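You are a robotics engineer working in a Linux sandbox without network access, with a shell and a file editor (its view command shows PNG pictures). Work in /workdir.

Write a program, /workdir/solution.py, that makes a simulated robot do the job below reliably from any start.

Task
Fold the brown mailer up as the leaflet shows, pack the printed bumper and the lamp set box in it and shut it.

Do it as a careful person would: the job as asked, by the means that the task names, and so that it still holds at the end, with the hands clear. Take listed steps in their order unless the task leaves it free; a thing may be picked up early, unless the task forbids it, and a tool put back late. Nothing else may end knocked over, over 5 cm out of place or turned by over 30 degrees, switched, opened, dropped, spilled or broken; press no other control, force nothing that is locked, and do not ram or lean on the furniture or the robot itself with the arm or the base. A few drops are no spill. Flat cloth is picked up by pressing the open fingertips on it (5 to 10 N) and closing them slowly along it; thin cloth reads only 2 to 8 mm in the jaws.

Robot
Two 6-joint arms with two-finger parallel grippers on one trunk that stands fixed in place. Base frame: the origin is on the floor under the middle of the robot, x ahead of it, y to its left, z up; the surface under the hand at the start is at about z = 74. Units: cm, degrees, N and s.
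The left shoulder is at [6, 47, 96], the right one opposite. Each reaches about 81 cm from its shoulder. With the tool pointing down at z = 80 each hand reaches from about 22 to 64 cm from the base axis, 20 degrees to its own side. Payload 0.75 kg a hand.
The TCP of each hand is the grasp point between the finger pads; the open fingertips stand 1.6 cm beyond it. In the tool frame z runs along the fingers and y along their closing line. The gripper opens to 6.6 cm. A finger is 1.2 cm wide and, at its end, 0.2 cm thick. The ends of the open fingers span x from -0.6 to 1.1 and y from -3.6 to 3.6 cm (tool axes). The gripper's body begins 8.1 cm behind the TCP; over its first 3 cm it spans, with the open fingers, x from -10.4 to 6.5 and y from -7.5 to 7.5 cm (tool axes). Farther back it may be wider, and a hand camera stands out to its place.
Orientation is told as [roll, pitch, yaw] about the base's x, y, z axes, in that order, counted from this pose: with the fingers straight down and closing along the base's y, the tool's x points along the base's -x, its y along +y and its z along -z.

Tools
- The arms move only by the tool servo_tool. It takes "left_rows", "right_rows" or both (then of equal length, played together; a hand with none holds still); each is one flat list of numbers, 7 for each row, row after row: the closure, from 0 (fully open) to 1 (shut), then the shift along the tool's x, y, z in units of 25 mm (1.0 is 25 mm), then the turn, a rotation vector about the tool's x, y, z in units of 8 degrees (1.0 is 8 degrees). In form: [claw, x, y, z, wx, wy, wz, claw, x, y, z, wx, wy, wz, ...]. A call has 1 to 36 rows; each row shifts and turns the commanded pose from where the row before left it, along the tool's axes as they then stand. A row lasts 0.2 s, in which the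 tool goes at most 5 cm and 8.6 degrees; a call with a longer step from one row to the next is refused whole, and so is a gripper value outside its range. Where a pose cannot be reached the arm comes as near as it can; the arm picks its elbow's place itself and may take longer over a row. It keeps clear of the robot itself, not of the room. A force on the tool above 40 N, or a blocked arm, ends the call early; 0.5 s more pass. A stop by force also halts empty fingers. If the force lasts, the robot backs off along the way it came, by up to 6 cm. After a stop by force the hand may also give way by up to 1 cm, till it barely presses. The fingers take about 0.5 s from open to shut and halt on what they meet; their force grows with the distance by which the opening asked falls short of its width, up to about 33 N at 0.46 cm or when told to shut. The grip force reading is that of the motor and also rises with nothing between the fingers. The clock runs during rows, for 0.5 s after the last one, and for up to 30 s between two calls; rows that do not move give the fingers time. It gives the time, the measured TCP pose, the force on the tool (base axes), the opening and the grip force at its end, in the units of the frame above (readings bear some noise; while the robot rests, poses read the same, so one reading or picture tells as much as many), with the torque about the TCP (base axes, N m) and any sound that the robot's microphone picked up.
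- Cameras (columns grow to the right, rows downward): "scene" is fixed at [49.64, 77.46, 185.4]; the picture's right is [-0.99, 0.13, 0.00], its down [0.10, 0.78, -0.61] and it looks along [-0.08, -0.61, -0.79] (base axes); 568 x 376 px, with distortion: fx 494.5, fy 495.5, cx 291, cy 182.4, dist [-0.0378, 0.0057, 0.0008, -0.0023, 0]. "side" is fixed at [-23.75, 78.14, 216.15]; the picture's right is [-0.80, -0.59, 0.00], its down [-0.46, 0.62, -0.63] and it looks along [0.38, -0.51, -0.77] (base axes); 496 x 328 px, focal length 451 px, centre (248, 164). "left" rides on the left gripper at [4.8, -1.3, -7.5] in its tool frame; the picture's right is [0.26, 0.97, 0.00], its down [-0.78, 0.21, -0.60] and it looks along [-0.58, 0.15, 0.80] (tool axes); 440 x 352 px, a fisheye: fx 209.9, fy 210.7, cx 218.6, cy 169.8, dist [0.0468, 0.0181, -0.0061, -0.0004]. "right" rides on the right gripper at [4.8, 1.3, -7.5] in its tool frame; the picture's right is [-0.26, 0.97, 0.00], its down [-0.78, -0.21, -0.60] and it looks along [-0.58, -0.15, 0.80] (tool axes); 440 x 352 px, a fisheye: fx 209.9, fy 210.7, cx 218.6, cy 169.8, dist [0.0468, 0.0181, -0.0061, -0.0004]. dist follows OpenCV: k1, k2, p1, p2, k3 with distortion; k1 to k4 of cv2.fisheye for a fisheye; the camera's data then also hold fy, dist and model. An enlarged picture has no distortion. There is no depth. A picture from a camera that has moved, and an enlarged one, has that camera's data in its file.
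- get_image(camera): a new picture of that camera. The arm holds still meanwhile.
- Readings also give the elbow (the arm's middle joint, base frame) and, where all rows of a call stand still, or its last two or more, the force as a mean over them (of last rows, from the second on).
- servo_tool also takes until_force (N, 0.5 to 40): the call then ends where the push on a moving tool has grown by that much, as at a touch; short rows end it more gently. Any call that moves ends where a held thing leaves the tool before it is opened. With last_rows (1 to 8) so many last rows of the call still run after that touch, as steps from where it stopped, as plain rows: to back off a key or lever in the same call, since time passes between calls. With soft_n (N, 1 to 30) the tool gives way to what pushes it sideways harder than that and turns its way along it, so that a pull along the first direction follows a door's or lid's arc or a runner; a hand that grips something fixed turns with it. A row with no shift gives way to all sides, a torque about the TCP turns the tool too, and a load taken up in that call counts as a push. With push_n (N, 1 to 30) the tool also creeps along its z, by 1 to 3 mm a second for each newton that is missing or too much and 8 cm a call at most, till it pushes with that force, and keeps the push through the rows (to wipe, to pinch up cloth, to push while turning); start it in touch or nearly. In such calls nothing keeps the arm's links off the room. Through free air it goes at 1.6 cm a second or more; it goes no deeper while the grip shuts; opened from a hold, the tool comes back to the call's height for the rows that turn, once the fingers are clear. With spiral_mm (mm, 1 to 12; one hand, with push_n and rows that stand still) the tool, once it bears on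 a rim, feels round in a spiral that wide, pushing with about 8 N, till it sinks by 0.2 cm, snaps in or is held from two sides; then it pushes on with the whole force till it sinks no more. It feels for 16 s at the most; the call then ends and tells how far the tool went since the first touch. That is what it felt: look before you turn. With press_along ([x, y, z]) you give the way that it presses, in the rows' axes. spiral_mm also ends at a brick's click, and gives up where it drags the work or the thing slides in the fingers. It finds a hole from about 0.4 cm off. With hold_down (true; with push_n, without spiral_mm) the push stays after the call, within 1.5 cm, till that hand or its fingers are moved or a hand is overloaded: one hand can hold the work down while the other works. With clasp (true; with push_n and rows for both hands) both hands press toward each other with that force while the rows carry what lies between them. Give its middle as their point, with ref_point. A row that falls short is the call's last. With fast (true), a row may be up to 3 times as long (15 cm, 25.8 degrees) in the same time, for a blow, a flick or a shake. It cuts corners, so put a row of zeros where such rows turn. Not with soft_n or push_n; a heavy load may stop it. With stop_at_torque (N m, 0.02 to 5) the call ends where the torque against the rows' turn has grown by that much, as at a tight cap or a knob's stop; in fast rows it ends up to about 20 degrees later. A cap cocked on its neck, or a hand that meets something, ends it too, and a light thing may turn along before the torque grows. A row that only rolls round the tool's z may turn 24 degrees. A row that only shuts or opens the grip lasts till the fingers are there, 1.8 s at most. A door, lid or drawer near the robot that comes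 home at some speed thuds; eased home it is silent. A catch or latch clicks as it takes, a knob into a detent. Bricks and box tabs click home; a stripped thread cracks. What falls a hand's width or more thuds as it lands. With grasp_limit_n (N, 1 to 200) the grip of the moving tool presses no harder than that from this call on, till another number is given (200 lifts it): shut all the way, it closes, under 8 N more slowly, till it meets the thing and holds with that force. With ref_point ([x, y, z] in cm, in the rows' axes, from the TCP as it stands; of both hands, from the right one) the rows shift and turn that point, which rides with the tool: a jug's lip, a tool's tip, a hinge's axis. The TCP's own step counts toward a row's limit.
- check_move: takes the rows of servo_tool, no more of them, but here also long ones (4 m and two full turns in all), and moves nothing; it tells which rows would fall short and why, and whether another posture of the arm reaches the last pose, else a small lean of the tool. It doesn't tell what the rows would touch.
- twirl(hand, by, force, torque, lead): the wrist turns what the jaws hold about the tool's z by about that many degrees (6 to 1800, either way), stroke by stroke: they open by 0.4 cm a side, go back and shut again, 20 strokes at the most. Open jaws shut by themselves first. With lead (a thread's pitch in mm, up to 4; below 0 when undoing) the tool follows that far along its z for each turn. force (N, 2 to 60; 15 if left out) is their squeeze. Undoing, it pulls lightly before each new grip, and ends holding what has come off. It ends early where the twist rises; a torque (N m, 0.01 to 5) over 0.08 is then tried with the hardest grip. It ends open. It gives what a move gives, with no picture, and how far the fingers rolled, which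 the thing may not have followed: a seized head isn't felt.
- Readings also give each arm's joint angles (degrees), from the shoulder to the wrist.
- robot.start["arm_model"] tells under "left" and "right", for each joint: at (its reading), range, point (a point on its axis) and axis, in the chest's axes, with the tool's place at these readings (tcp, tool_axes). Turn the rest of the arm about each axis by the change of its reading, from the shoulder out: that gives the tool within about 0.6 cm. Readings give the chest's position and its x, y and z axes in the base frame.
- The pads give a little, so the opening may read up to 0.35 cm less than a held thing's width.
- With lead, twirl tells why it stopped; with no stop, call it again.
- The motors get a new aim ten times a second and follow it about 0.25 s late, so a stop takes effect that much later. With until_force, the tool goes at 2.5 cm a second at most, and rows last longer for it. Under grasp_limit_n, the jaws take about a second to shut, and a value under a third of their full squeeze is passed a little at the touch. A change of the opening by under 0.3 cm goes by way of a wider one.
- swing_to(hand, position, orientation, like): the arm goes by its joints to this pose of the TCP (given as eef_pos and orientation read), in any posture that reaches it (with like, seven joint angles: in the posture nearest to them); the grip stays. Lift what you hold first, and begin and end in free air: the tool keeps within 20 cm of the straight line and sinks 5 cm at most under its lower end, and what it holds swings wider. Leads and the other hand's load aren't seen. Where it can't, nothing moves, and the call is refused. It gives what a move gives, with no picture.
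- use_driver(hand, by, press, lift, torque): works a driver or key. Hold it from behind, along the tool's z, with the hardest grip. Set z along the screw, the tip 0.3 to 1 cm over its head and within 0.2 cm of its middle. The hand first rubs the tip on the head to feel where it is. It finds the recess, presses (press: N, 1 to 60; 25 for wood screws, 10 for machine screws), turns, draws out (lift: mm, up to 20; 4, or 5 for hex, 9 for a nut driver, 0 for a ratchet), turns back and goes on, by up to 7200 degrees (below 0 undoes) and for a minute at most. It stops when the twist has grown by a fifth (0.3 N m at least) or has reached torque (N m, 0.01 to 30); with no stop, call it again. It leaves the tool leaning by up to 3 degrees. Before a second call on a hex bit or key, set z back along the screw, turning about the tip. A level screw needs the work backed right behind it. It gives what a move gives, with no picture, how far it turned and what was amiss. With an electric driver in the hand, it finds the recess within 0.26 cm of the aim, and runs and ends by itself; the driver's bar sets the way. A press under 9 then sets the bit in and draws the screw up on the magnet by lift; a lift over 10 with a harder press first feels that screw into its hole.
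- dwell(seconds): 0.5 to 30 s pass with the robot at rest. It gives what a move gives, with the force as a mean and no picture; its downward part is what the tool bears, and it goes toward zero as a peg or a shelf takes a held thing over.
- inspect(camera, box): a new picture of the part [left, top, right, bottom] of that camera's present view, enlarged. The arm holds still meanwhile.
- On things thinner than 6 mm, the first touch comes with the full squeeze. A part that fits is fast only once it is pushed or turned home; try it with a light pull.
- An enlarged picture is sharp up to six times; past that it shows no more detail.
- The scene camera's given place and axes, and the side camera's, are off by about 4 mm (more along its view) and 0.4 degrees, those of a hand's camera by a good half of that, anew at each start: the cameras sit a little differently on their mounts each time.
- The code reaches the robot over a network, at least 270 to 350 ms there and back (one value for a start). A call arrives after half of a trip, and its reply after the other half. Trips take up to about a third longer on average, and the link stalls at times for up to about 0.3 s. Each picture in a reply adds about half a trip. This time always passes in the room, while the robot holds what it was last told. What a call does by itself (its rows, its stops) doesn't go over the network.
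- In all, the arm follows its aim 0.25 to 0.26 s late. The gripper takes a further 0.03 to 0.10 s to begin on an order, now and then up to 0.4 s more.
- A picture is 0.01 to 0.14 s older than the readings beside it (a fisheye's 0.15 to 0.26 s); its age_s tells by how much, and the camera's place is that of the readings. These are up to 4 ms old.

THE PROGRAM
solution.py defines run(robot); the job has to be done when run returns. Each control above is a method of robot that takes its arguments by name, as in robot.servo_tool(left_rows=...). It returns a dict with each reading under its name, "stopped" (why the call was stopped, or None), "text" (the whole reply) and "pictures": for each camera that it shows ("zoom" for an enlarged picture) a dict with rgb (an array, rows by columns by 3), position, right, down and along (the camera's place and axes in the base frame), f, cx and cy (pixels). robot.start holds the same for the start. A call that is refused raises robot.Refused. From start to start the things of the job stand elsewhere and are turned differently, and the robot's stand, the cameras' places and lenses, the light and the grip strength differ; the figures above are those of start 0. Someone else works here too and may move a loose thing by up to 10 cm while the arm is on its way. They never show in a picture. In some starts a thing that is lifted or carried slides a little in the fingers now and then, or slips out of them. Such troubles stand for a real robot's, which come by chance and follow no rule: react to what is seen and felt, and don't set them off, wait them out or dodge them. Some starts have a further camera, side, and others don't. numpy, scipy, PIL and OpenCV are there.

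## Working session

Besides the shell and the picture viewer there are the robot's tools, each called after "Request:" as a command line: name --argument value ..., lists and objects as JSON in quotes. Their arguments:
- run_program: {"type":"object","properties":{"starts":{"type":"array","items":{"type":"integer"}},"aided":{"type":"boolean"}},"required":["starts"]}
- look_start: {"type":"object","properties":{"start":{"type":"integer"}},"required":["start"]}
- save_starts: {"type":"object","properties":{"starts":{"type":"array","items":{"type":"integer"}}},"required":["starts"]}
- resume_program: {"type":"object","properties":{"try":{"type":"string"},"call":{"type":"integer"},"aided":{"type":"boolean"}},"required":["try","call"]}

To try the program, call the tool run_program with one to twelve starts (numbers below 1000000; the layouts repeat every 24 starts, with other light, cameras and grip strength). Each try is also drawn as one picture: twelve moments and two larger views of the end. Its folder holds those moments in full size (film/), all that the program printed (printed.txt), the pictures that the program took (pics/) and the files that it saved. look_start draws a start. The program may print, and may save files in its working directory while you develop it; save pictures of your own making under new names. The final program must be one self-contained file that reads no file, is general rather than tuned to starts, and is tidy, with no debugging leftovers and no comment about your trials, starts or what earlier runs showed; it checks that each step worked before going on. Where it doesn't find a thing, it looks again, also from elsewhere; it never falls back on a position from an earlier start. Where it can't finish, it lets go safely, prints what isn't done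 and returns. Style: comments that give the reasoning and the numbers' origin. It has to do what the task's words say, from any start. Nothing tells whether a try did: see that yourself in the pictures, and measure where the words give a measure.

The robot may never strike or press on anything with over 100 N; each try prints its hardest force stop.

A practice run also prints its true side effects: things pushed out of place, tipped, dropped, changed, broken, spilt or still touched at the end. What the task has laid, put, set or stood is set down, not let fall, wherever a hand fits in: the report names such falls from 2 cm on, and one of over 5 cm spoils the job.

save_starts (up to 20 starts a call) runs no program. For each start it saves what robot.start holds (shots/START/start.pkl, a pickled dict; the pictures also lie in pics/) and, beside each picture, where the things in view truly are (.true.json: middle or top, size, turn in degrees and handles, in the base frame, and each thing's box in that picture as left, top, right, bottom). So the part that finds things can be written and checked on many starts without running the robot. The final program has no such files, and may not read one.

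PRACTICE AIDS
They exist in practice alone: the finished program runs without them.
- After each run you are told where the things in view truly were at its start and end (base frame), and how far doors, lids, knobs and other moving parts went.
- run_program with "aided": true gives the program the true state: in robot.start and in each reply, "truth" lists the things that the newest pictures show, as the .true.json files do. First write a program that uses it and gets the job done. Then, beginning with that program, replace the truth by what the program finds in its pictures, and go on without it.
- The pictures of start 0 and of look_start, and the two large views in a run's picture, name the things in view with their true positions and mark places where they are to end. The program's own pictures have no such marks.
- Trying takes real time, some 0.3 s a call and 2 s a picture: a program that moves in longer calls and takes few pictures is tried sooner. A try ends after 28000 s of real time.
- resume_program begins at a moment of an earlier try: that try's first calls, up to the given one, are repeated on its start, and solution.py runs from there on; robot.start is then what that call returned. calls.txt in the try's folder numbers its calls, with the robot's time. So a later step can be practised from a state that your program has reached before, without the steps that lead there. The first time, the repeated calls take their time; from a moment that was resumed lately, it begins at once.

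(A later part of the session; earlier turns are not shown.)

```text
truly, parts that move: brown mailer left inner wall turns from 90 (shut) to 0 (open) degrees: -0 at the start, -0 to 108.3 on the way, 98.8 at the end; brown mailer left back ear turns from 90 (shut) to 0 (open) degrees: 0 at the start, -74.1 to 172 on the way, 89.5 at the end; brown mailer left wall top turns from 90 (shut) to 0 (open) degrees: -0 at the start, -0.5 to 98.6 on the way, 80.3 at the end; brown mailer left outer wall turns from 90 (shut) to 0 (open) degrees: -0 at the start, -0.2 to 90.6 on the way, 89.6 at the end; brown mailer left lid wing turns from 90 (shut) to 0 (open) degrees: 0 at the start, 0 to 172 on the way, 95.1 at the end; brown mailer right inner wall turns from 90 (shut) to 0 (open) degrees: -0 at the start, -0 to 108.3 on the way, 96.2 at the end; brown mailer right wall top turns from 90 (shut) to 0 (open) degrees: -0 at the start, -0.6 to 97.7 on the way, 83.1 at the end; brown mailer right outer wall turns from 90 (shut) to 0 (open) degrees: -0 at the start, -10.8 to 90.8 on the way, 89.6 at the end

start 19: the program ran to its end; ended at 552 s after 277 calls; force stops 1, the hardest at 40 N; side effects: none; picture: runs/068_start19/film.png
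truly, at the start (base frame, cm): brown mailer middle [46.2, 12.6, 74.1], turned -176.0 degrees; printed bumper middle [43.4, 37.0, 74.8], turned 115.0 degrees; brown mailer inside top [46.2, 12.2, 74.3], turned -176.0 degrees; lamp set box middle [57.8, -23.7, 74.9], turned -38.0 degrees; brown mailer right lid wing middle [37.5, -4.1, 74.1], turned to 0.0 degrees (shut 90.0, open 0.0); brown mailer right back ear middle [36.0, 3.9, 74.1], turned to 0.0 degrees (shut 90.0, open 0.0); brown mailer tuck flap middle [47.8, -10.8, 74.1], turned to -0.0 degrees (shut 90.0, open 0.0); brown mailer lid middle [47.3, -3.3, 74.1], turned to -0.0 degrees (shut 90.0, open 0.0); brown mailer back wall middle [46.7, 4.5, 74.1], turned to -0.0 degrees (shut 90.0, open 0.0); brown mailer right outer wall middle [34.4, 11.7, 74.1], turned to -0.0 degrees (shut 90.0, open 0.0); brown mailer right wall top middle [31.2, 11.5, 74.1], turned to -0.0 degrees (shut 90.0, open 0.0); brown mailer right inner wall middle [28.1, 11.3, 74.1], turned to -0.0 degrees (shut 90.0, open 0.0); brown mailer left lid wing middle [57.1, -2.7, 74.1], turned to 0.0 degrees (shut 90.0, open 0.0); brown mailer right front ear middle [34.9, 19.7, 74.1], turned to -0.0 degrees (shut 90.0, open 0.0); brown mailer left back ear middle [57.4, 5.4, 74.1], turned to 0.0 degrees (shut 90.0, open 0.0); brown mailer front wall middle [45.6, 20.6, 74.1], turned to 0.0 degrees (shut 90.0, open 0.0)
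truly, at the end (base frame, cm): brown mailer middle [42.7, -0.7, 74.1], turned -89.0 degrees; printed bumper middle [43.4, 37.0, 74.8], turned 115.0 degrees; brown mailer inside top [43.1, -0.7, 74.3], turned -89.0 degrees; lamp set box middle [57.8, -23.7, 74.9], turned -38.0 degrees; brown mailer right inner wall middle [43.0, -11.3, 81.5], turned to 33.2 degrees (shut 90.0, open 0.0); brown mailer right wall top middle [43.0, -13.1, 79.0], turned to 44.7 degrees (shut 90.0, open 0.0); brown mailer right lid wing middle [48.7, -10.4, 85.0], turned to 1.3 degrees (shut 90.0, open 0.0); brown mailer right front ear middle [39.6, -8.9, 77.2], turned to 99.9 degrees (shut 90.0, open 0.0); brown mailer right outer wall middle [43.0, -11.3, 76.4], turned to 51.5 degrees (shut 90.0, open 0.0); brown mailer front wall middle [37.2, -0.8, 77.0], turned to 82.8 degrees (shut 90.0, open 0.0); brown mailer right back ear middle [46.0, -8.7, 77.1], turned to 100.2 degrees (shut 90.0, open 0.0); brown mailer left front ear middle [39.3, 8.1, 77.2], turned to 80.9 degrees (shut 90.0, open 0.0); brown mailer lid middle [48.6, -0.6, 84.9], turned to 0.5 degrees (shut 90.0, open 0.0); brown mailer left lid wing middle [48.3, 9.2, 85.0], turned to 0.8 degrees (shut 90.0, open 0.0); brown mailer left back ear middle [45.7, 7.5, 77.1], turned to 99.6 degrees (shut 90.0, open 0.0); brown mailer tuck flap middle [49.0, -0.6, 92.4], turned to 0.2 degrees (shut 90.0, open 0.0)
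truly, parts that move: brown mailer right lid wing turns from 90 (shut) to 0 (open) degrees: 0 at the start, 0 to 1.5 on the way, 1.3 at the end; brown mailer right back ear turns from 90 (shut) to 0 (open) degrees: 0 at the start, -30.9 to 172 on the way, 100.2 at the end; brown mailer tuck flap turns from 90 (shut) to 0 (open) degrees: -0 at the start, -0 to 0.2 on the way, 0.2 at the end; brown mailer lid turns from 90 (shut) to 0 (open) degrees: -0 at the start, -0.1 to 0.6 on the way, 0.5 at the end; brown mailer back wall turns from 90 (shut) to 0 (open) degrees: -0 at the start, -0.2 to 148.9 on the way, 86.5 at the end; brown mailer right outer wall turns from 90 (shut) to 0 (open) degrees: -0 at the start, -17.2 to 92 on the way, 51.5 at the end; brown mailer right wall top turns from 90 (shut) to 0 (open) degrees: -0 at the start, -2.4 to 83.9 on the way, 44.7 at the end; brown mailer right inner wall turns from 90 (shut) to 0 (open) degrees: -0 at the start, -0 to 66.6 on the way, 33.2 at the end

start 20: the program ran to its end; ended at 834 s after 417 calls; force stops 0; side effects: none; picture: runs/068_start20/film.png
truly, at the start (base frame, cm): brown mailer middle [31.3, -2.0, 74.1], turned -71.0 degrees; printed bumper middle [24.5, 24.6, 74.8], turned -27.0 degrees; brown mailer inside top [31.7, -1.9, 74.3], turned -71.0 degrees; lamp set box middle [27.0, -28.6, 74.9], turned 114.0 degrees; brown mailer right inner wall middle [37.1, -19.2, 74.1], turned to -0.0 degrees (shut 90.0, open 0.0); brown mailer right wall top middle [36.1, -16.2, 74.1], turned to -0.0 degrees (shut 90.0, open 0.0); brown mailer right outer wall middle [35.1, -13.2, 74.1], turned to -0.0 degrees (shut 90.0, open 0.0); brown mailer left back ear middle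 [35.4, 10.7, 74.1], turned to 0.0 degrees (shut 90.0, open 0.0); brown mailer right back ear middle [42.3, -9.7, 74.1], turned to 0.0 degrees (shut 90.0, open 0.0); brown mailer left wall top middle [26.6, 12.2, 74.1], turned to -0.0 degrees (shut 90.0, open 0.0); brown mailer left inner wall middle [25.6, 15.2, 74.1], turned to -0.0 degrees (shut 90.0, open 0.0); brown mailer left outer wall middle [27.6, 9.1, 74.1], turned to -0.0 degrees (shut 90.0, open 0.0); brown mailer right front ear middle [27.3, -14.7, 74.1], turned to -0.0 degrees (shut 90.0, open 0.0); brown mailer left lid wing middle [43.4, 12.4, 74.1], turned to 0.0 degrees (shut 90.0, open 0.0); brown mailer right lid wing middle [49.6, -6.2, 74.1], turned to 0.0 degrees (shut 90.0, open 0.0); brown mailer left front ear middle [20.4, 5.6, 74.1], turned to -0.0 degrees (shut 90.0, open 0.0)
truly, at the end (base frame, cm): brown mailer middle [37.2, -0.5, 74.1], turned -86.0 degrees; printed bumper middle [35.8, -0.7, 75.1], turned -86.0 degrees; brown mailer inside top [37.6, -0.4, 74.3], turned -86.0 degrees; lamp set box middle [39.4, -3.3, 75.2], turned 94.0 degrees; brown mailer left wall top middle [36.6, 8.0, 80.0], turned to 89.5 degrees (shut 90.0, open 0.0); brown mailer left outer wall middle [36.6, 8.4, 77.1], turned to 89.5 degrees (shut 90.0, open 0.0); brown mailer left inner wall middle [36.6, 7.7, 77.1], turned to 89.8 degrees (shut 90.0, open 0.0); brown mailer left lid wing middle [36.8, 7.1, 77.6], turned to 94.5 degrees (shut 90.0, open 0.0); brown mailer right wall top middle [37.9, -9.0, 80.0], turned to 85.2 degrees (shut 90.0, open 0.0); brown mailer right front ear middle [34.9, -9.1, 76.9], turned to 90.1 degrees (shut 90.0, open 0.0); brown mailer right outer wall middle [37.9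, -9.3, 77.1], turned to 89.6 degrees (shut 90.0, open 0.0); brown mailer right inner wall middle [37.8, -8.6, 77.2], turned to 94.1 degrees (shut 90.0, open 0.0); brown mailer right lid wing middle [37.9, -8.2, 77.6], turned to 89.1 degrees (shut 90.0, open 0.0); brown mailer lid middle [37.3, -0.5, 79.7], turned to 91.2 degrees (shut 90.0, open 0.0); brown mailer back wall middle [42.3, -0.1, 77.1], turned to 91.3 degrees (shut 90.0, open 0.0); brown mailer tuck flap middle [32.4, -0.8, 77.0], turned to 88.4 degrees (shut 90.0, open 0.0)
truly, parts that move: brown mailer right inner wall turns from 90 (shut) to 0 (open) degrees: -0 at the start, -0 to 108.8 on the way, 94.1 at the end; brown mailer right wall top turns from 90 (shut) to 0 (open) degrees: -0 at the start, -0.6 to 97.5 on the way, 85.2 at the end; brown mailer right outer wall turns from 90 (shut) to 0 (open) degrees: -0 at the start, -6.4 to 91 on the way, 89.6 at the end; brown mailer left back ear turns from 90 (shut) to 0 (open) degrees: 0 at the start, -74.3 to 172 on the way, 89.5 at the end; brown mailer right back ear turns from 90 (shut) to 0 (open) degrees: 0 at the start, -20.9 to 172 on the way, 91.1 at the end; brown mailer left wall top turns from 90 (shut) to 0 (open) degrees: -0 at the start, -0 to 97.5 on the way, 89.5 at the end; brown mailer left inner wall turns from 90 (shut) to 0 (open) degrees: -0 at the start, -0 to 110 on the way, 89.8 at the end; brown mailer left outer wall turns from 90 (shut) to 0 (open) degrees: -0 at the start, -0 to 90.7 on the way, 89.5 at the end

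start 1: the program ran to its end; ended at 867 s after 435 calls; force stops 0; side effects: none; picture: runs/068_start1/film.png
truly, at the start (base frame, cm): brown mailer middle [35.4, -9.5, 74.1], turned -71.0 degrees; printed bumper middle [38.8, 18.7, 74.8], turned -49.0 degrees; brown mailer inside top [35.8, -9.4, 74.3], turned -71.0 degrees; lamp set box middle [40.6, -42.3, 74.9], turned -35.0 degrees; brown mailer left wall top middle [30.4, 4.6, 74.1], turned to -0.0 degrees (shut 90.0, open 0.0); brown mailer left back ear middle [39.3, 3.2, 74.1], turned to 0.0 degrees (shut 90.0, open 0.0); brown mailer left inner wall middle [29.4, 7.6, 74.1], turned to -0.0 degrees (shut 90.0, open 0.0); brown mailer left outer wall middle [31.5, 1.6, 74.1], turned to -0.0 degrees (shut 90.0, open 0.0); brown mailer left lid wing middle [47.2, 5.0, 74.1], turned to 0.0 degrees (shut 90.0, open 0.0); brown mailer left front ear middle [24.4, -2.0, 74.1], turned to -0.0 degrees (shut 90.0, open 0.0); brown mailer back wall middle [43.0, -6.8, 74.1], turned to -0.0 degrees (shut 90.0, open 0.0); brown mailer right inner wall middle [41.4, -26.6, 74.1], turned to -0.0 degrees (shut 90.0, open 0.0); brown mailer right wall top middle [40.3, -23.7, 74.1], turned to -0.0 degrees (shut 90.0, open 0.0); brown mailer lid middle [50.4, -4.2, 74.1], turned to -0.0 degrees (shut 90.0, open 0.0); brown mailer right outer wall middle [39.3, -20.6, 74.1], turned to -0.0 degrees (shut 90.0, open 0.0); brown mailer front wall middle [27.8, -12.2, 74.1], turned to 0.0 degrees (shut 90.0, open 0.0)
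truly, at the end (base frame, cm): brown mailer middle [38.5, 0.0, 74.1], turned -88.0 degrees; printed bumper middle [36.6, -0.2, 75.1], turned -85.0 degrees; brown mailer inside top [38.9, 0.0, 74.3], turned -88.0 degrees; lamp set box middle [40.8, -2.6, 75.2], turned 93.0 degrees; brown mailer left wall top middle [38.1, 8.5, 80.0], turned to 80.8 degrees (shut 90.0, open 0.0); brown mailer left outer wall middle [38.1, 8.8, 77.1], turned to 89.6 degrees (shut 90.0, open 0.0); brown mailer left inner wall middle [38.1, 8.1, 77.2], turned to 98.4 degrees (shut 90.0, open 0.0); brown mailer left lid wing middle [38.2, 7.6, 77.6], turned to 91.3 degrees (shut 90.0, open 0.0); brown mailer right wall top middle [38.8, -8.5, 80.0], turned to 83.0 degrees (shut 90.0, open 0.0); brown mailer right front ear middle [35.9, -8.6, 77.0], turned to 89.7 degrees (shut 90.0, open 0.0); brown mailer right outer wall middle [38.8, -8.8, 77.1], turned to 89.6 degrees (shut 90.0, open 0.0); brown mailer right inner wall middle [38.8, -8.1, 77.2], turned to 96.2 degrees (shut 90.0, open 0.0); brown mailer right lid wing middle [38.9, -7.3, 77.6], turned to 99.8 degrees (shut 90.0, open 0.0); brown mailer lid middle [38.5, 0.0, 79.7], turned to 91.3 degrees (shut 90.0, open 0.0); beadlock ring middle [35.5, 37.5, 74.3], turned -90.0 degrees; brown mailer tuck flap middle [33.6, -0.2, 76.9], turned to 88.3 degrees (shut 90.0, open 0.0)
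truly, parts that move: brown mailer left wall top turns from 90 (shut) to 0 (open) degrees: -0 at the start, -0.3 to 97.4 on the way, 80.8 at the end; brown mailer left back ear turns from 90 (shut) to 0 (open) degrees: 0 at the start, -76 to 172 on the way, 89.5 at the end; brown mailer left inner wall turns from 90 (shut) to 0 (open) degrees: -0 at the start, -0 to 108.9 on the way, 98.4 at the end; brown mailer left outer wall turns from 90 (shut) to 0 (open) degrees: -0 at the start, -0.1 to 90.6 on the way, 89.6 at the end; brown mailer left lid wing turns from 90 (shut) to 0 (open) degrees: 0 at the start, 0 to 172 on the way, 91.3 at the end; brown mailer left front ear turns from 90 (shut) to 0 (open) degrees: -0 at the start, -38.1 to 172 on the way, 89.5 at the end; brown mailer back wall turns from 90 (shut) to 0 (open) degrees: -0 at the start, -0.1 to 145.5 on the way, 91.3 at the end; brown mailer right inner wall turns from 90 (shut) to 0 (open) degrees: -0 at the start, -0.7 to 110.1 on the way, 96.2 at the end

start 2: the program ran to its end; ended at 907 s after 450 calls; force stops 0; side effects: none; picture: runs/068_start2/film.png
truly, at the start (base frame, cm): brown mailer middle [38.2, -2.9, 74.1], turned -58.0 degrees; printed bumper middle [42.0, 29.7, 74.8], turned -71.0 degrees; brown mailer inside top [38.5, -2.7, 74.3], turned -58.0 degrees; lamp set box middle [54.5, -30.9, 74.9], turned -32.0 degrees; brown mailer right front ear middle [37.1, -16.2, 74.1], turned to -0.0 degrees (shut 90.0, open 0.0); brown mailer right outer wall middle [44.4, -12.9, 74.1], turned to -0.0 degrees (shut 90.0, open 0.0); brown mailer right wall top middle [46.1, -15.6, 74.1], turned to -0.0 degrees (shut 90.0, open 0.0); brown mailer right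 inner wall middle [47.7, -18.3, 74.1], turned to -0.0 degrees (shut 90.0, open 0.0); brown mailer left outer wall middle [32.0, 7.1, 74.1], turned to -0.0 degrees (shut 90.0, open 0.0); brown mailer left wall top middle [30.3, 9.9, 74.1], turned to -0.0 degrees (shut 90.0, open 0.0); brown mailer front wall middle [31.4, -7.1, 74.1], turned to 0.0 degrees (shut 90.0, open 0.0); brown mailer left back ear middle [39.3, 10.4, 74.1], turned to 0.0 degrees (shut 90.0, open 0.0); brown mailer left inner wall middle [28.7, 12.6, 74.1], turned to -0.0 degrees (shut 90.0, open 0.0); brown mailer left front ear middle [25.8, 2.1, 74.1], turned to -0.0 degrees (shut 90.0, open 0.0); brown mailer right back ear middle [50.6, -7.9, 74.1], turned to 0.0 degrees (shut 90.0, open 0.0); brown mailer left lid wing middle [46.7, 13.9, 74.1], turned to 0.0 degrees (shut 90.0, open 0.0)
truly, at the end (base frame, cm): brown mailer middle [37.4, -0.7, 74.1], turned -87.0 degrees; brown mailer inside top [37.8, -0.7, 74.3], turned -87.0 degrees; lamp set box middle [39.7, -3.1, 75.2], turned 95.0 degrees; brown mailer left wall top middle [36.9, 7.8, 80.0], turned to 84.9 degrees (shut 90.0, open 0.0); brown mailer left outer wall middle [36.9, 8.1, 77.1], turned to 89.5 degrees (shut 90.0, open 0.0); brown mailer left inner wall middle [36.9, 7.4, 77.2], turned to 94.4 degrees (shut 90.0, open 0.0); brown mailer left lid wing middle [37.0, 6.9, 77.6], turned to 90.9 degrees (shut 90.0, open 0.0); brown mailer right wall top middle [37.8, -9.2, 80.0], turned to 83.9 degrees (shut 90.0, open 0.0); brown mailer right outer wall middle [37.9, -9.6, 77.1], turned to 89.6 degrees (shut 90.0, open 0.0); brown mailer right inner wall middle [37.8, -8.9, 77.2], turned to 95.4 degrees (shut 90.0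, open 0.0); brown mailer right lid wing middle [37.9, -8.4, 77.6], turned to 89.1 degrees (shut 90.0, open 0.0); brown mailer lid middle [37.4, -0.7, 79.7], turned to 91.2 degrees (shut 90.0, open 0.0); brown mailer back wall middle [42.4, -0.4, 77.1], turned to 91.3 degrees (shut 90.0, open 0.0); brown mailer tuck flap middle [32.5, -1.0, 77.0], turned to 88.3 degrees (shut 90.0, open 0.0); brown mailer front wall middle [32.2, -1.0, 77.0], turned to 89.0 degrees (shut 90.0, open 0.0); beadlock ring middle [40.5, 42.5, 74.3], turned -90.0 degrees
truly, parts that move: brown mailer right front ear turns from 90 (shut) to 0 (open) degrees: -0 at the start, -5.9 to 172 on the way, 89.6 at the end; brown mailer right outer wall turns from 90 (shut) to 0 (open) degrees: -0 at the start, -7.5 to 90.8 on the way, 89.6 at the end; brown mailer right wall top turns from 90 (shut) to 0 (open) degrees: -0 at the start, -1.4 to 97.8 on the way, 83.9 at the end; brown mailer right inner wall turns from 90 (shut) to 0 (open) degrees: -0 at the start, -0 to 99.6 on the way, 95.4 at the end; brown mailer left outer wall turns from 90 (shut) to 0 (open) degrees: -0 at the start, -0 to 90.8 on the way, 89.5 at the end; brown mailer left wall top turns from 90 (shut) to 0 (open) degrees: -0 at the start, -1.2 to 98 on the way, 84.9 at the end; brown mailer front wall turns from 90 (shut) to 0 (open) degrees: 0 at the start, 0 to 138.9 on the way, 89 at the end; brown mailer left back ear turns from 90 (shut) to 0 (open) degrees: 0 at the start, -75.6 to 172 on the way, 89.5 at the end

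start 3: the program ran to its end; ended at 899 s after 432 calls; force stops 0; side effects: none; picture: runs/068_start3/film.png
truly, at the start (base frame, cm): brown mailer middle [38.5, 1.7, 74.1], turned -55.0 degrees; printed bumper middle [32.6, 30.7, 74.8], turned 170.0 degrees; brown mailer inside top [38.8, 1.9, 74.3], turned -55.0 degrees; lamp set box middle [45.3, -28.2, 74.9], turned 13.0 degrees; brown mailer left outer wall middle [31.8, 11.3, 74.1], turned to -0.0 degrees (shut 90.0, open 0.0); brown mailer right front ear middle [38.1, -11.7, 74.1], turned to -0.0 degrees (shut 90.0, open 0.0); brown mailer left wall top middle [30.0, 14.0, 74.1], turned to -0.0 degrees (shut 90.0, open 0.0); brown mailer left inner wall middle [28.2, 16.6, 74.1], turned to -0.0 degrees (shut 90.0, open 0.0); brown mailer left back ear middle [38.9, 15.0, 74.1], turned to 0.0 degrees (shut 90.0, open 0.0); brown mailer front wall middle [31.9, -2.9, 74.1], turned to 0.0 degrees (shut 90.0, open 0.0); brown mailer left front ear middle [25.9, 6.0, 74.1], turned to -0.0 degrees (shut 90.0, open 0.0); brown mailer right outer wall middle [45.2, -8.0, 74.1], turned to -0.0 degrees (shut 90.0, open 0.0); brown mailer right wall top middle [47.0, -10.7, 74.1], turned to -0.0 degrees (shut 90.0, open 0.0); brown mailer back wall middle [45.1, 6.2, 74.1], turned to -0.0 degrees (shut 90.0, open 0.0); brown mailer left lid wing middle [46.1, 18.8, 74.1], turned to 0.0 degrees (shut 90.0, open 0.0); brown mailer right inner wall middle [48.8, -13.3, 74.1], turned to -0.0 degrees (shut 90.0, open 0.0)
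truly, at the end (base frame, cm): brown mailer middle [36.9, -1.4, 74.1], turned -88.0 degrees; printed bumper middle [35.3, -1.5, 75.1], turned 90.0 degrees; brown mailer inside top [37.3, -1.4, 74.3], turned -88.0 degrees; lamp set box middle [39.1, -3.3, 75.2], turned 93.0 degrees; brown mailer left wall top middle [36.7, 7.2, 80.0], turned to 81.2 degrees (shut 90.0, open 0.0); brown mailer left outer wall middle [36.7, 7.5, 77.1], turned to 89.6 degrees (shut 90.0, open 0.0); brown mailer left inner wall middle [36.7, 6.8, 77.2], turned to 98.0 degrees (shut 90.0, open 0.0); brown mailer right wall top middle [37.2, -9.9, 80.0], turned to 88.8 degrees (shut 90.0, open 0.0); brown mailer left lid wing middle [36.8, 6.3, 77.6], turned to 91.7 degrees (shut 90.0, open 0.0); brown mailer right outer wall middle [37.2, -10.2, 77.1], turned to 89.5 degrees (shut 90.0, open 0.0); brown mailer right inner wall middle [37.2, -9.5, 77.1], turned to 90.5 degrees (shut 90.0, open 0.0); brown mailer right lid wing middle [37.2, -8.7, 77.6], turned to 100.1 degrees (shut 90.0, open 0.0); brown mailer lid middle [37.0, -1.4, 79.7], turned to 91.3 degrees (shut 90.0, open 0.0); brown mailer back wall middle [42.0, -1.2, 77.1], turned to 91.3 degrees (shut 90.0, open 0.0); brown mailer tuck flap middle [32.1, -1.5, 76.9], turned to 88.3 degrees (shut 90.0, open 0.0); brown mailer front wall middle [31.7, -1.5, 77.0], turned to 89.0 degrees (shut 90.0, open 0.0)
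truly, parts that move: brown mailer left outer wall turns from 90 (shut) to 0 (open) degrees: -0 at the start, -0 to 90.7 on the way, 89.6 at the end; brown mailer right front ear turns from 90 (shut) to 0 (open) degrees: -0 at the start, -6.6 to 172 on the way, 89.5 at the end; brown mailer left wall top turns from 90 (shut) to 0 (open) degrees: -0 at the start, -0.8 to 97.7 on the way, 81.2 at the end; brown mailer left inner wall turns from 90 (shut) to 0 (open) degrees: -0 at the start, -0 to 107.3 on the way, 98 at the end; brown mailer left back ear turns from 90 (shut) to 0 (open) degrees: 0 at the start, -72.1 to 172 on the way, 89.5 at the end; brown mailer front wall turns from 90 (shut) to 0 (open) degrees: 0 at the start, 0 to 139.3 on the way, 89 at the end; brown mailer left front ear turns from 90 (shut) to 0 (open) degrees: -0 at the start, -39.4 to 172 on the way, 89.5 at the end; brown mailer right outer wall turns from 90 (shut) to 0 (open) degrees: -0 at the start, -6 to 90.8 on the way, 89.5 at the end

start 15: the program ran to its end; ended at 938 s after 463 calls; force stops 0; side effects: none; picture: runs/068_start15/film.png
truly, at the start (base frame, cm): brown mailer middle [43.9, 8.3, 74.1], turned 124.0 degrees; printed bumper middle [50.9, 31.4, 74.8], turned 151.0 degrees; brown mailer inside top [43.6, 8.0, 74.3], turned 124.0 degrees; lamp set box middle [43.5, -33.7, 74.9], turned 157.0 degrees; brown mailer left lid wing middle [36.2, -8.8, 74.1], turned to 0.0 degrees (shut 90.0, open 0.0); brown mailer right front ear middle [44.5, 21.6, 74.1], turned to -0.0 degrees (shut 90.0, open 0.0); brown mailer right inner wall middle [33.8, 23.3, 74.1], turned to -0.0 degrees (shut 90.0, open 0.0); brown mailer right wall top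 middle [35.6, 20.7, 74.1], turned to -0.0 degrees (shut 90.0, open 0.0); brown mailer lid middle [30.7, -0.6, 74.1], turned to -0.0 degrees (shut 90.0, open 0.0); brown mailer right outer wall middle [37.4, 18.0, 74.1], turned to -0.0 degrees (shut 90.0, open 0.0); brown mailer left back ear middle [43.4, -5.1, 74.1], turned to 0.0 degrees (shut 90.0, open 0.0); brown mailer tuck flap middle [24.5, -4.8, 74.1], turned to -0.0 degrees (shut 90.0, open 0.0); beadlock ring middle [40.5, 42.5, 74.3], turned -90.0 degrees; front rim half middle [50.0, 42.5, 75.3], turned -75.0 degrees; brown mailer back wall middle [37.3, 3.8, 74.1], turned to -0.0 degrees (shut 90.0, open 0.0); centre cap middle [32.5, 44.5, 74.5], turned -90.0 degrees
truly, at the end (base frame, cm): brown mailer middle [37.7, -0.3, 74.1], turned -87.0 degrees; printed bumper middle [36.1, -0.2, 75.1], turned 95.0 degrees; brown mailer inside top [38.1, -0.2, 74.3], turned -87.0 degrees; lamp set box middle [40.1, -2.4, 75.2], turned -86.0 degrees; brown mailer left wall top middle [37.2, 8.2, 80.0], turned to 82.3 degrees (shut 90.0, open 0.0); brown mailer left outer wall middle [37.2, 8.6, 77.1], turned to 89.6 degrees (shut 90.0, open 0.0); brown mailer left inner wall middle [37.2, 7.9, 77.2], turned to 96.9 degrees (shut 90.0, open 0.0); brown mailer right wall top middle [38.1, -8.8, 80.0], turned to 84.5 degrees (shut 90.0, open 0.0); brown mailer left lid wing middle [37.3, 7.3, 77.6], turned to 94.8 degrees (shut 90.0, open 0.0); brown mailer left front ear middle [34.1, 8.1, 77.0], turned to 89.5 degrees (shut 90.0, open 0.0); brown mailer right front ear middle [35.1, -8.9, 77.0], turned to 89.8 degrees (shut 90.0, open 0.0); brown mailer right outer wall middle [38.2, -9.1, 77.1], turned to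 89.6 degrees (shut 90.0, open 0.0); brown mailer right inner wall middle [38.1, -8.4, 77.2], turned to 94.7 degrees (shut 90.0, open 0.0); brown mailer right lid wing middle [38.2, -7.6, 77.6], turned to 100.0 degrees (shut 90.0, open 0.0); brown mailer lid middle [37.7, -0.3, 79.7], turned to 91.3 degrees (shut 90.0, open 0.0); brown mailer back wall middle [42.7, 0.0, 77.1], turned to 91.3 degrees (shut 90.0, open 0.0)
truly, parts that move: brown mailer left lid wing turns from 90 (shut) to 0 (open) degrees: 0 at the start, 0 to 172 on the way, 94.8 at the end; brown mailer right front ear turns from 90 (shut) to 0 (open) degrees: -0 at the start, -7 to 172 on the way, 89.8 at the end; brown mailer right inner wall turns from 90 (shut) to 0 (open) degrees: -0 at the start, -0 to 99.4 on the way, 94.7 at the end; brown mailer right wall top turns from 90 (shut) to 0 (open) degrees: -0 at the start, -0.5 to 97.6 on the way, 84.5 at the end; brown mailer lid turns from 90 (shut) to 0 (open) degrees: -0 at the start, -53.5 to 91.3 on the way, 91.3 at the end; brown mailer right outer wall turns from 90 (shut) to 0 (open) degrees: -0 at the start, -16.9 to 90.8 on the way, 89.6 at the end; brown mailer left back ear turns from 90 (shut) to 0 (open) degrees: 0 at the start, -74.8 to 172 on the way, 89.5 at the end; brown mailer tuck flap turns from 90 (shut) to 0 (open) degrees: -0 at the start, -0.8 to 115.2 on the way, 88.2 at the end

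start 9: the program ran to its end; ended at 898 s after 449 calls; force stops 0; side effects: none; picture: runs/068_start9/film.png
truly, at the start (base frame, cm): brown mailer middle [37.9, -11.2, 74.1], turned -86.0 degrees; printed bumper middle [49.3, 27.1, 74.8], turned 28.0 degrees; brown mailer inside top [38.3, -11.2, 74.3], turned -86.0 degrees; lamp set box middle [38.9, -43.6, 74.9], turned 179.0 degrees; brown mailer right inner wall middle [39.1, -29.3, 74.1], turned to -0.0 degrees (shut 90.0, open 0.0); brown mailer right wall top middle [38.9, -26.1, 74.1], turned to -0.0 degrees (shut 90.0, open 0.0); brown mailer right outer wall middle [38.7, -22.9, 74.1], turned to -0.0 degrees (shut 90.0, open 0.0); brown mailer right back ear middle [46.5, -21.4, 74.1], turned to 0.0 degrees (shut 90.0, open 0.0); brown mailer left front ear middle [29.3, -1.0, 74.1], turned to -0.0 degrees (shut 90.0, open 0.0); brown mailer right lid wing middle [54.5, -19.9, 74.1], turned to 0.0 degrees (shut 90.0, open 0.0); brown mailer right front ear middle [30.7, -22.4, 74.1], turned to -0.0 degrees (shut 90.0, open 0.0); brown mailer left wall top middle [36.9, 3.8, 74.1], turned to -0.0 degrees (shut 90.0, open 0.0); brown mailer left outer wall middle [37.1, 0.5, 74.1], turned to -0.0 degrees (shut 90.0, open 0.0); brown mailer left inner wall middle [36.7, 6.9, 74.1], turned to -0.0 degrees (shut 90.0, open 0.0); brown mailer front wall middle [29.9, -11.7, 74.1], turned to 0.0 degrees (shut 90.0, open 0.0); brown mailer back wall middle [46.0, -10.6, 74.1], turned to -0.0 degrees (shut 90.0, open 0.0)
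truly, at the end (base frame, cm): printed bumper middle [36.1, -0.4, 75.1], turned -89.0 degrees; brown mailer inside top [38.1, -0.8, 74.3], turned -87.0 degrees; lamp set box middle [40.0, -2.9, 75.2], turned -87.0 degrees; brown mailer left wall top middle [37.3, 7.7, 80.0], turned to 87.3 degrees (shut 90.0, open 0.0); brown mailer left outer wall middle [37.3, 8.1, 77.1], turned to 89.5 degrees (shut 90.0, open 0.0); brown mailer left inner wall middle [37.3, 7.4, 77.2], turned to 91.9 degrees (shut 90.0, open 0.0); brown mailer left lid wing middle [37.5, 6.8, 77.6], turned to 93.8 degrees (shut 90.0, open 0.0); brown mailer right wall top middle [38.1, -9.3, 80.0], turned to 88.1 degrees (shut 90.0, open 0.0); brown mailer right outer wall middle [38.1, -9.6, 77.1], turned to 89.5 degrees (shut 90.0, open 0.0); brown mailer right inner wall middle [38.1, -8.9, 77.2], turned to 91.2 degrees (shut 90.0, open 0.0); brown mailer lid middle [37.7, -0.8, 79.7], turned to 91.2 degrees (shut 90.0, open 0.0); brown mailer back wall middle [42.8, -0.5, 77.1], turned to 91.3 degrees (shut 90.0, open 0.0); brown mailer tuck flap middle [32.8, -1.0, 76.9], turned to 88.3 degrees (shut 90.0, open 0.0); brown mailer front wall middle [32.5, -1.0, 77.0], turned to 89.0 degrees (shut 90.0, open 0.0); beadlock ring middle [35.5, 37.5, 74.3], turned -90.0 degrees; front rim half middle [45.0, 37.5, 75.3], turned -75.0 degrees
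truly, parts that move: brown mailer right inner wall turns from 90 (shut) to 0 (open) degrees: -0 at the start, -0 to 109 on the way, 91.2 at the end; brown mailer right wall top turns from 90 (shut) to 0 (open) degrees: -0 at the start, -2 to 97.5 on the way, 88.1 at the end; brown mailer right outer wall turns from 90 (shut) to 0 (open) degrees: -0 at the start, -13.7 to 90.8 on the way, 89.5 at the end; brown mailer right back ear turns from 90 (shut) to 0 (open) degrees: 0 at the start, -27.8 to 172 on the way, 89.9 at the end; brown mailer left front ear turns from 90 (shut) to 0 (open) degrees: -0 at the start, -38.2 to 172 on the way, 89.5 at the end; brown mailer right lid wing turns from 90 (shut) to 0 (open) degrees: 0 at the start, 0 to 172 on the way, 89.1 at the end; brown mailer right front ear turns from 90 (shut) to 0 (open) degrees: -0 at the start, -6.7 to 172 on the way, 89.5 at the end; brown mailer left wall top turns from 90 (shut) to 0 (open) degrees: -0 at the start, -1.5 to 98.7 on the way, 87.3 at the end
```

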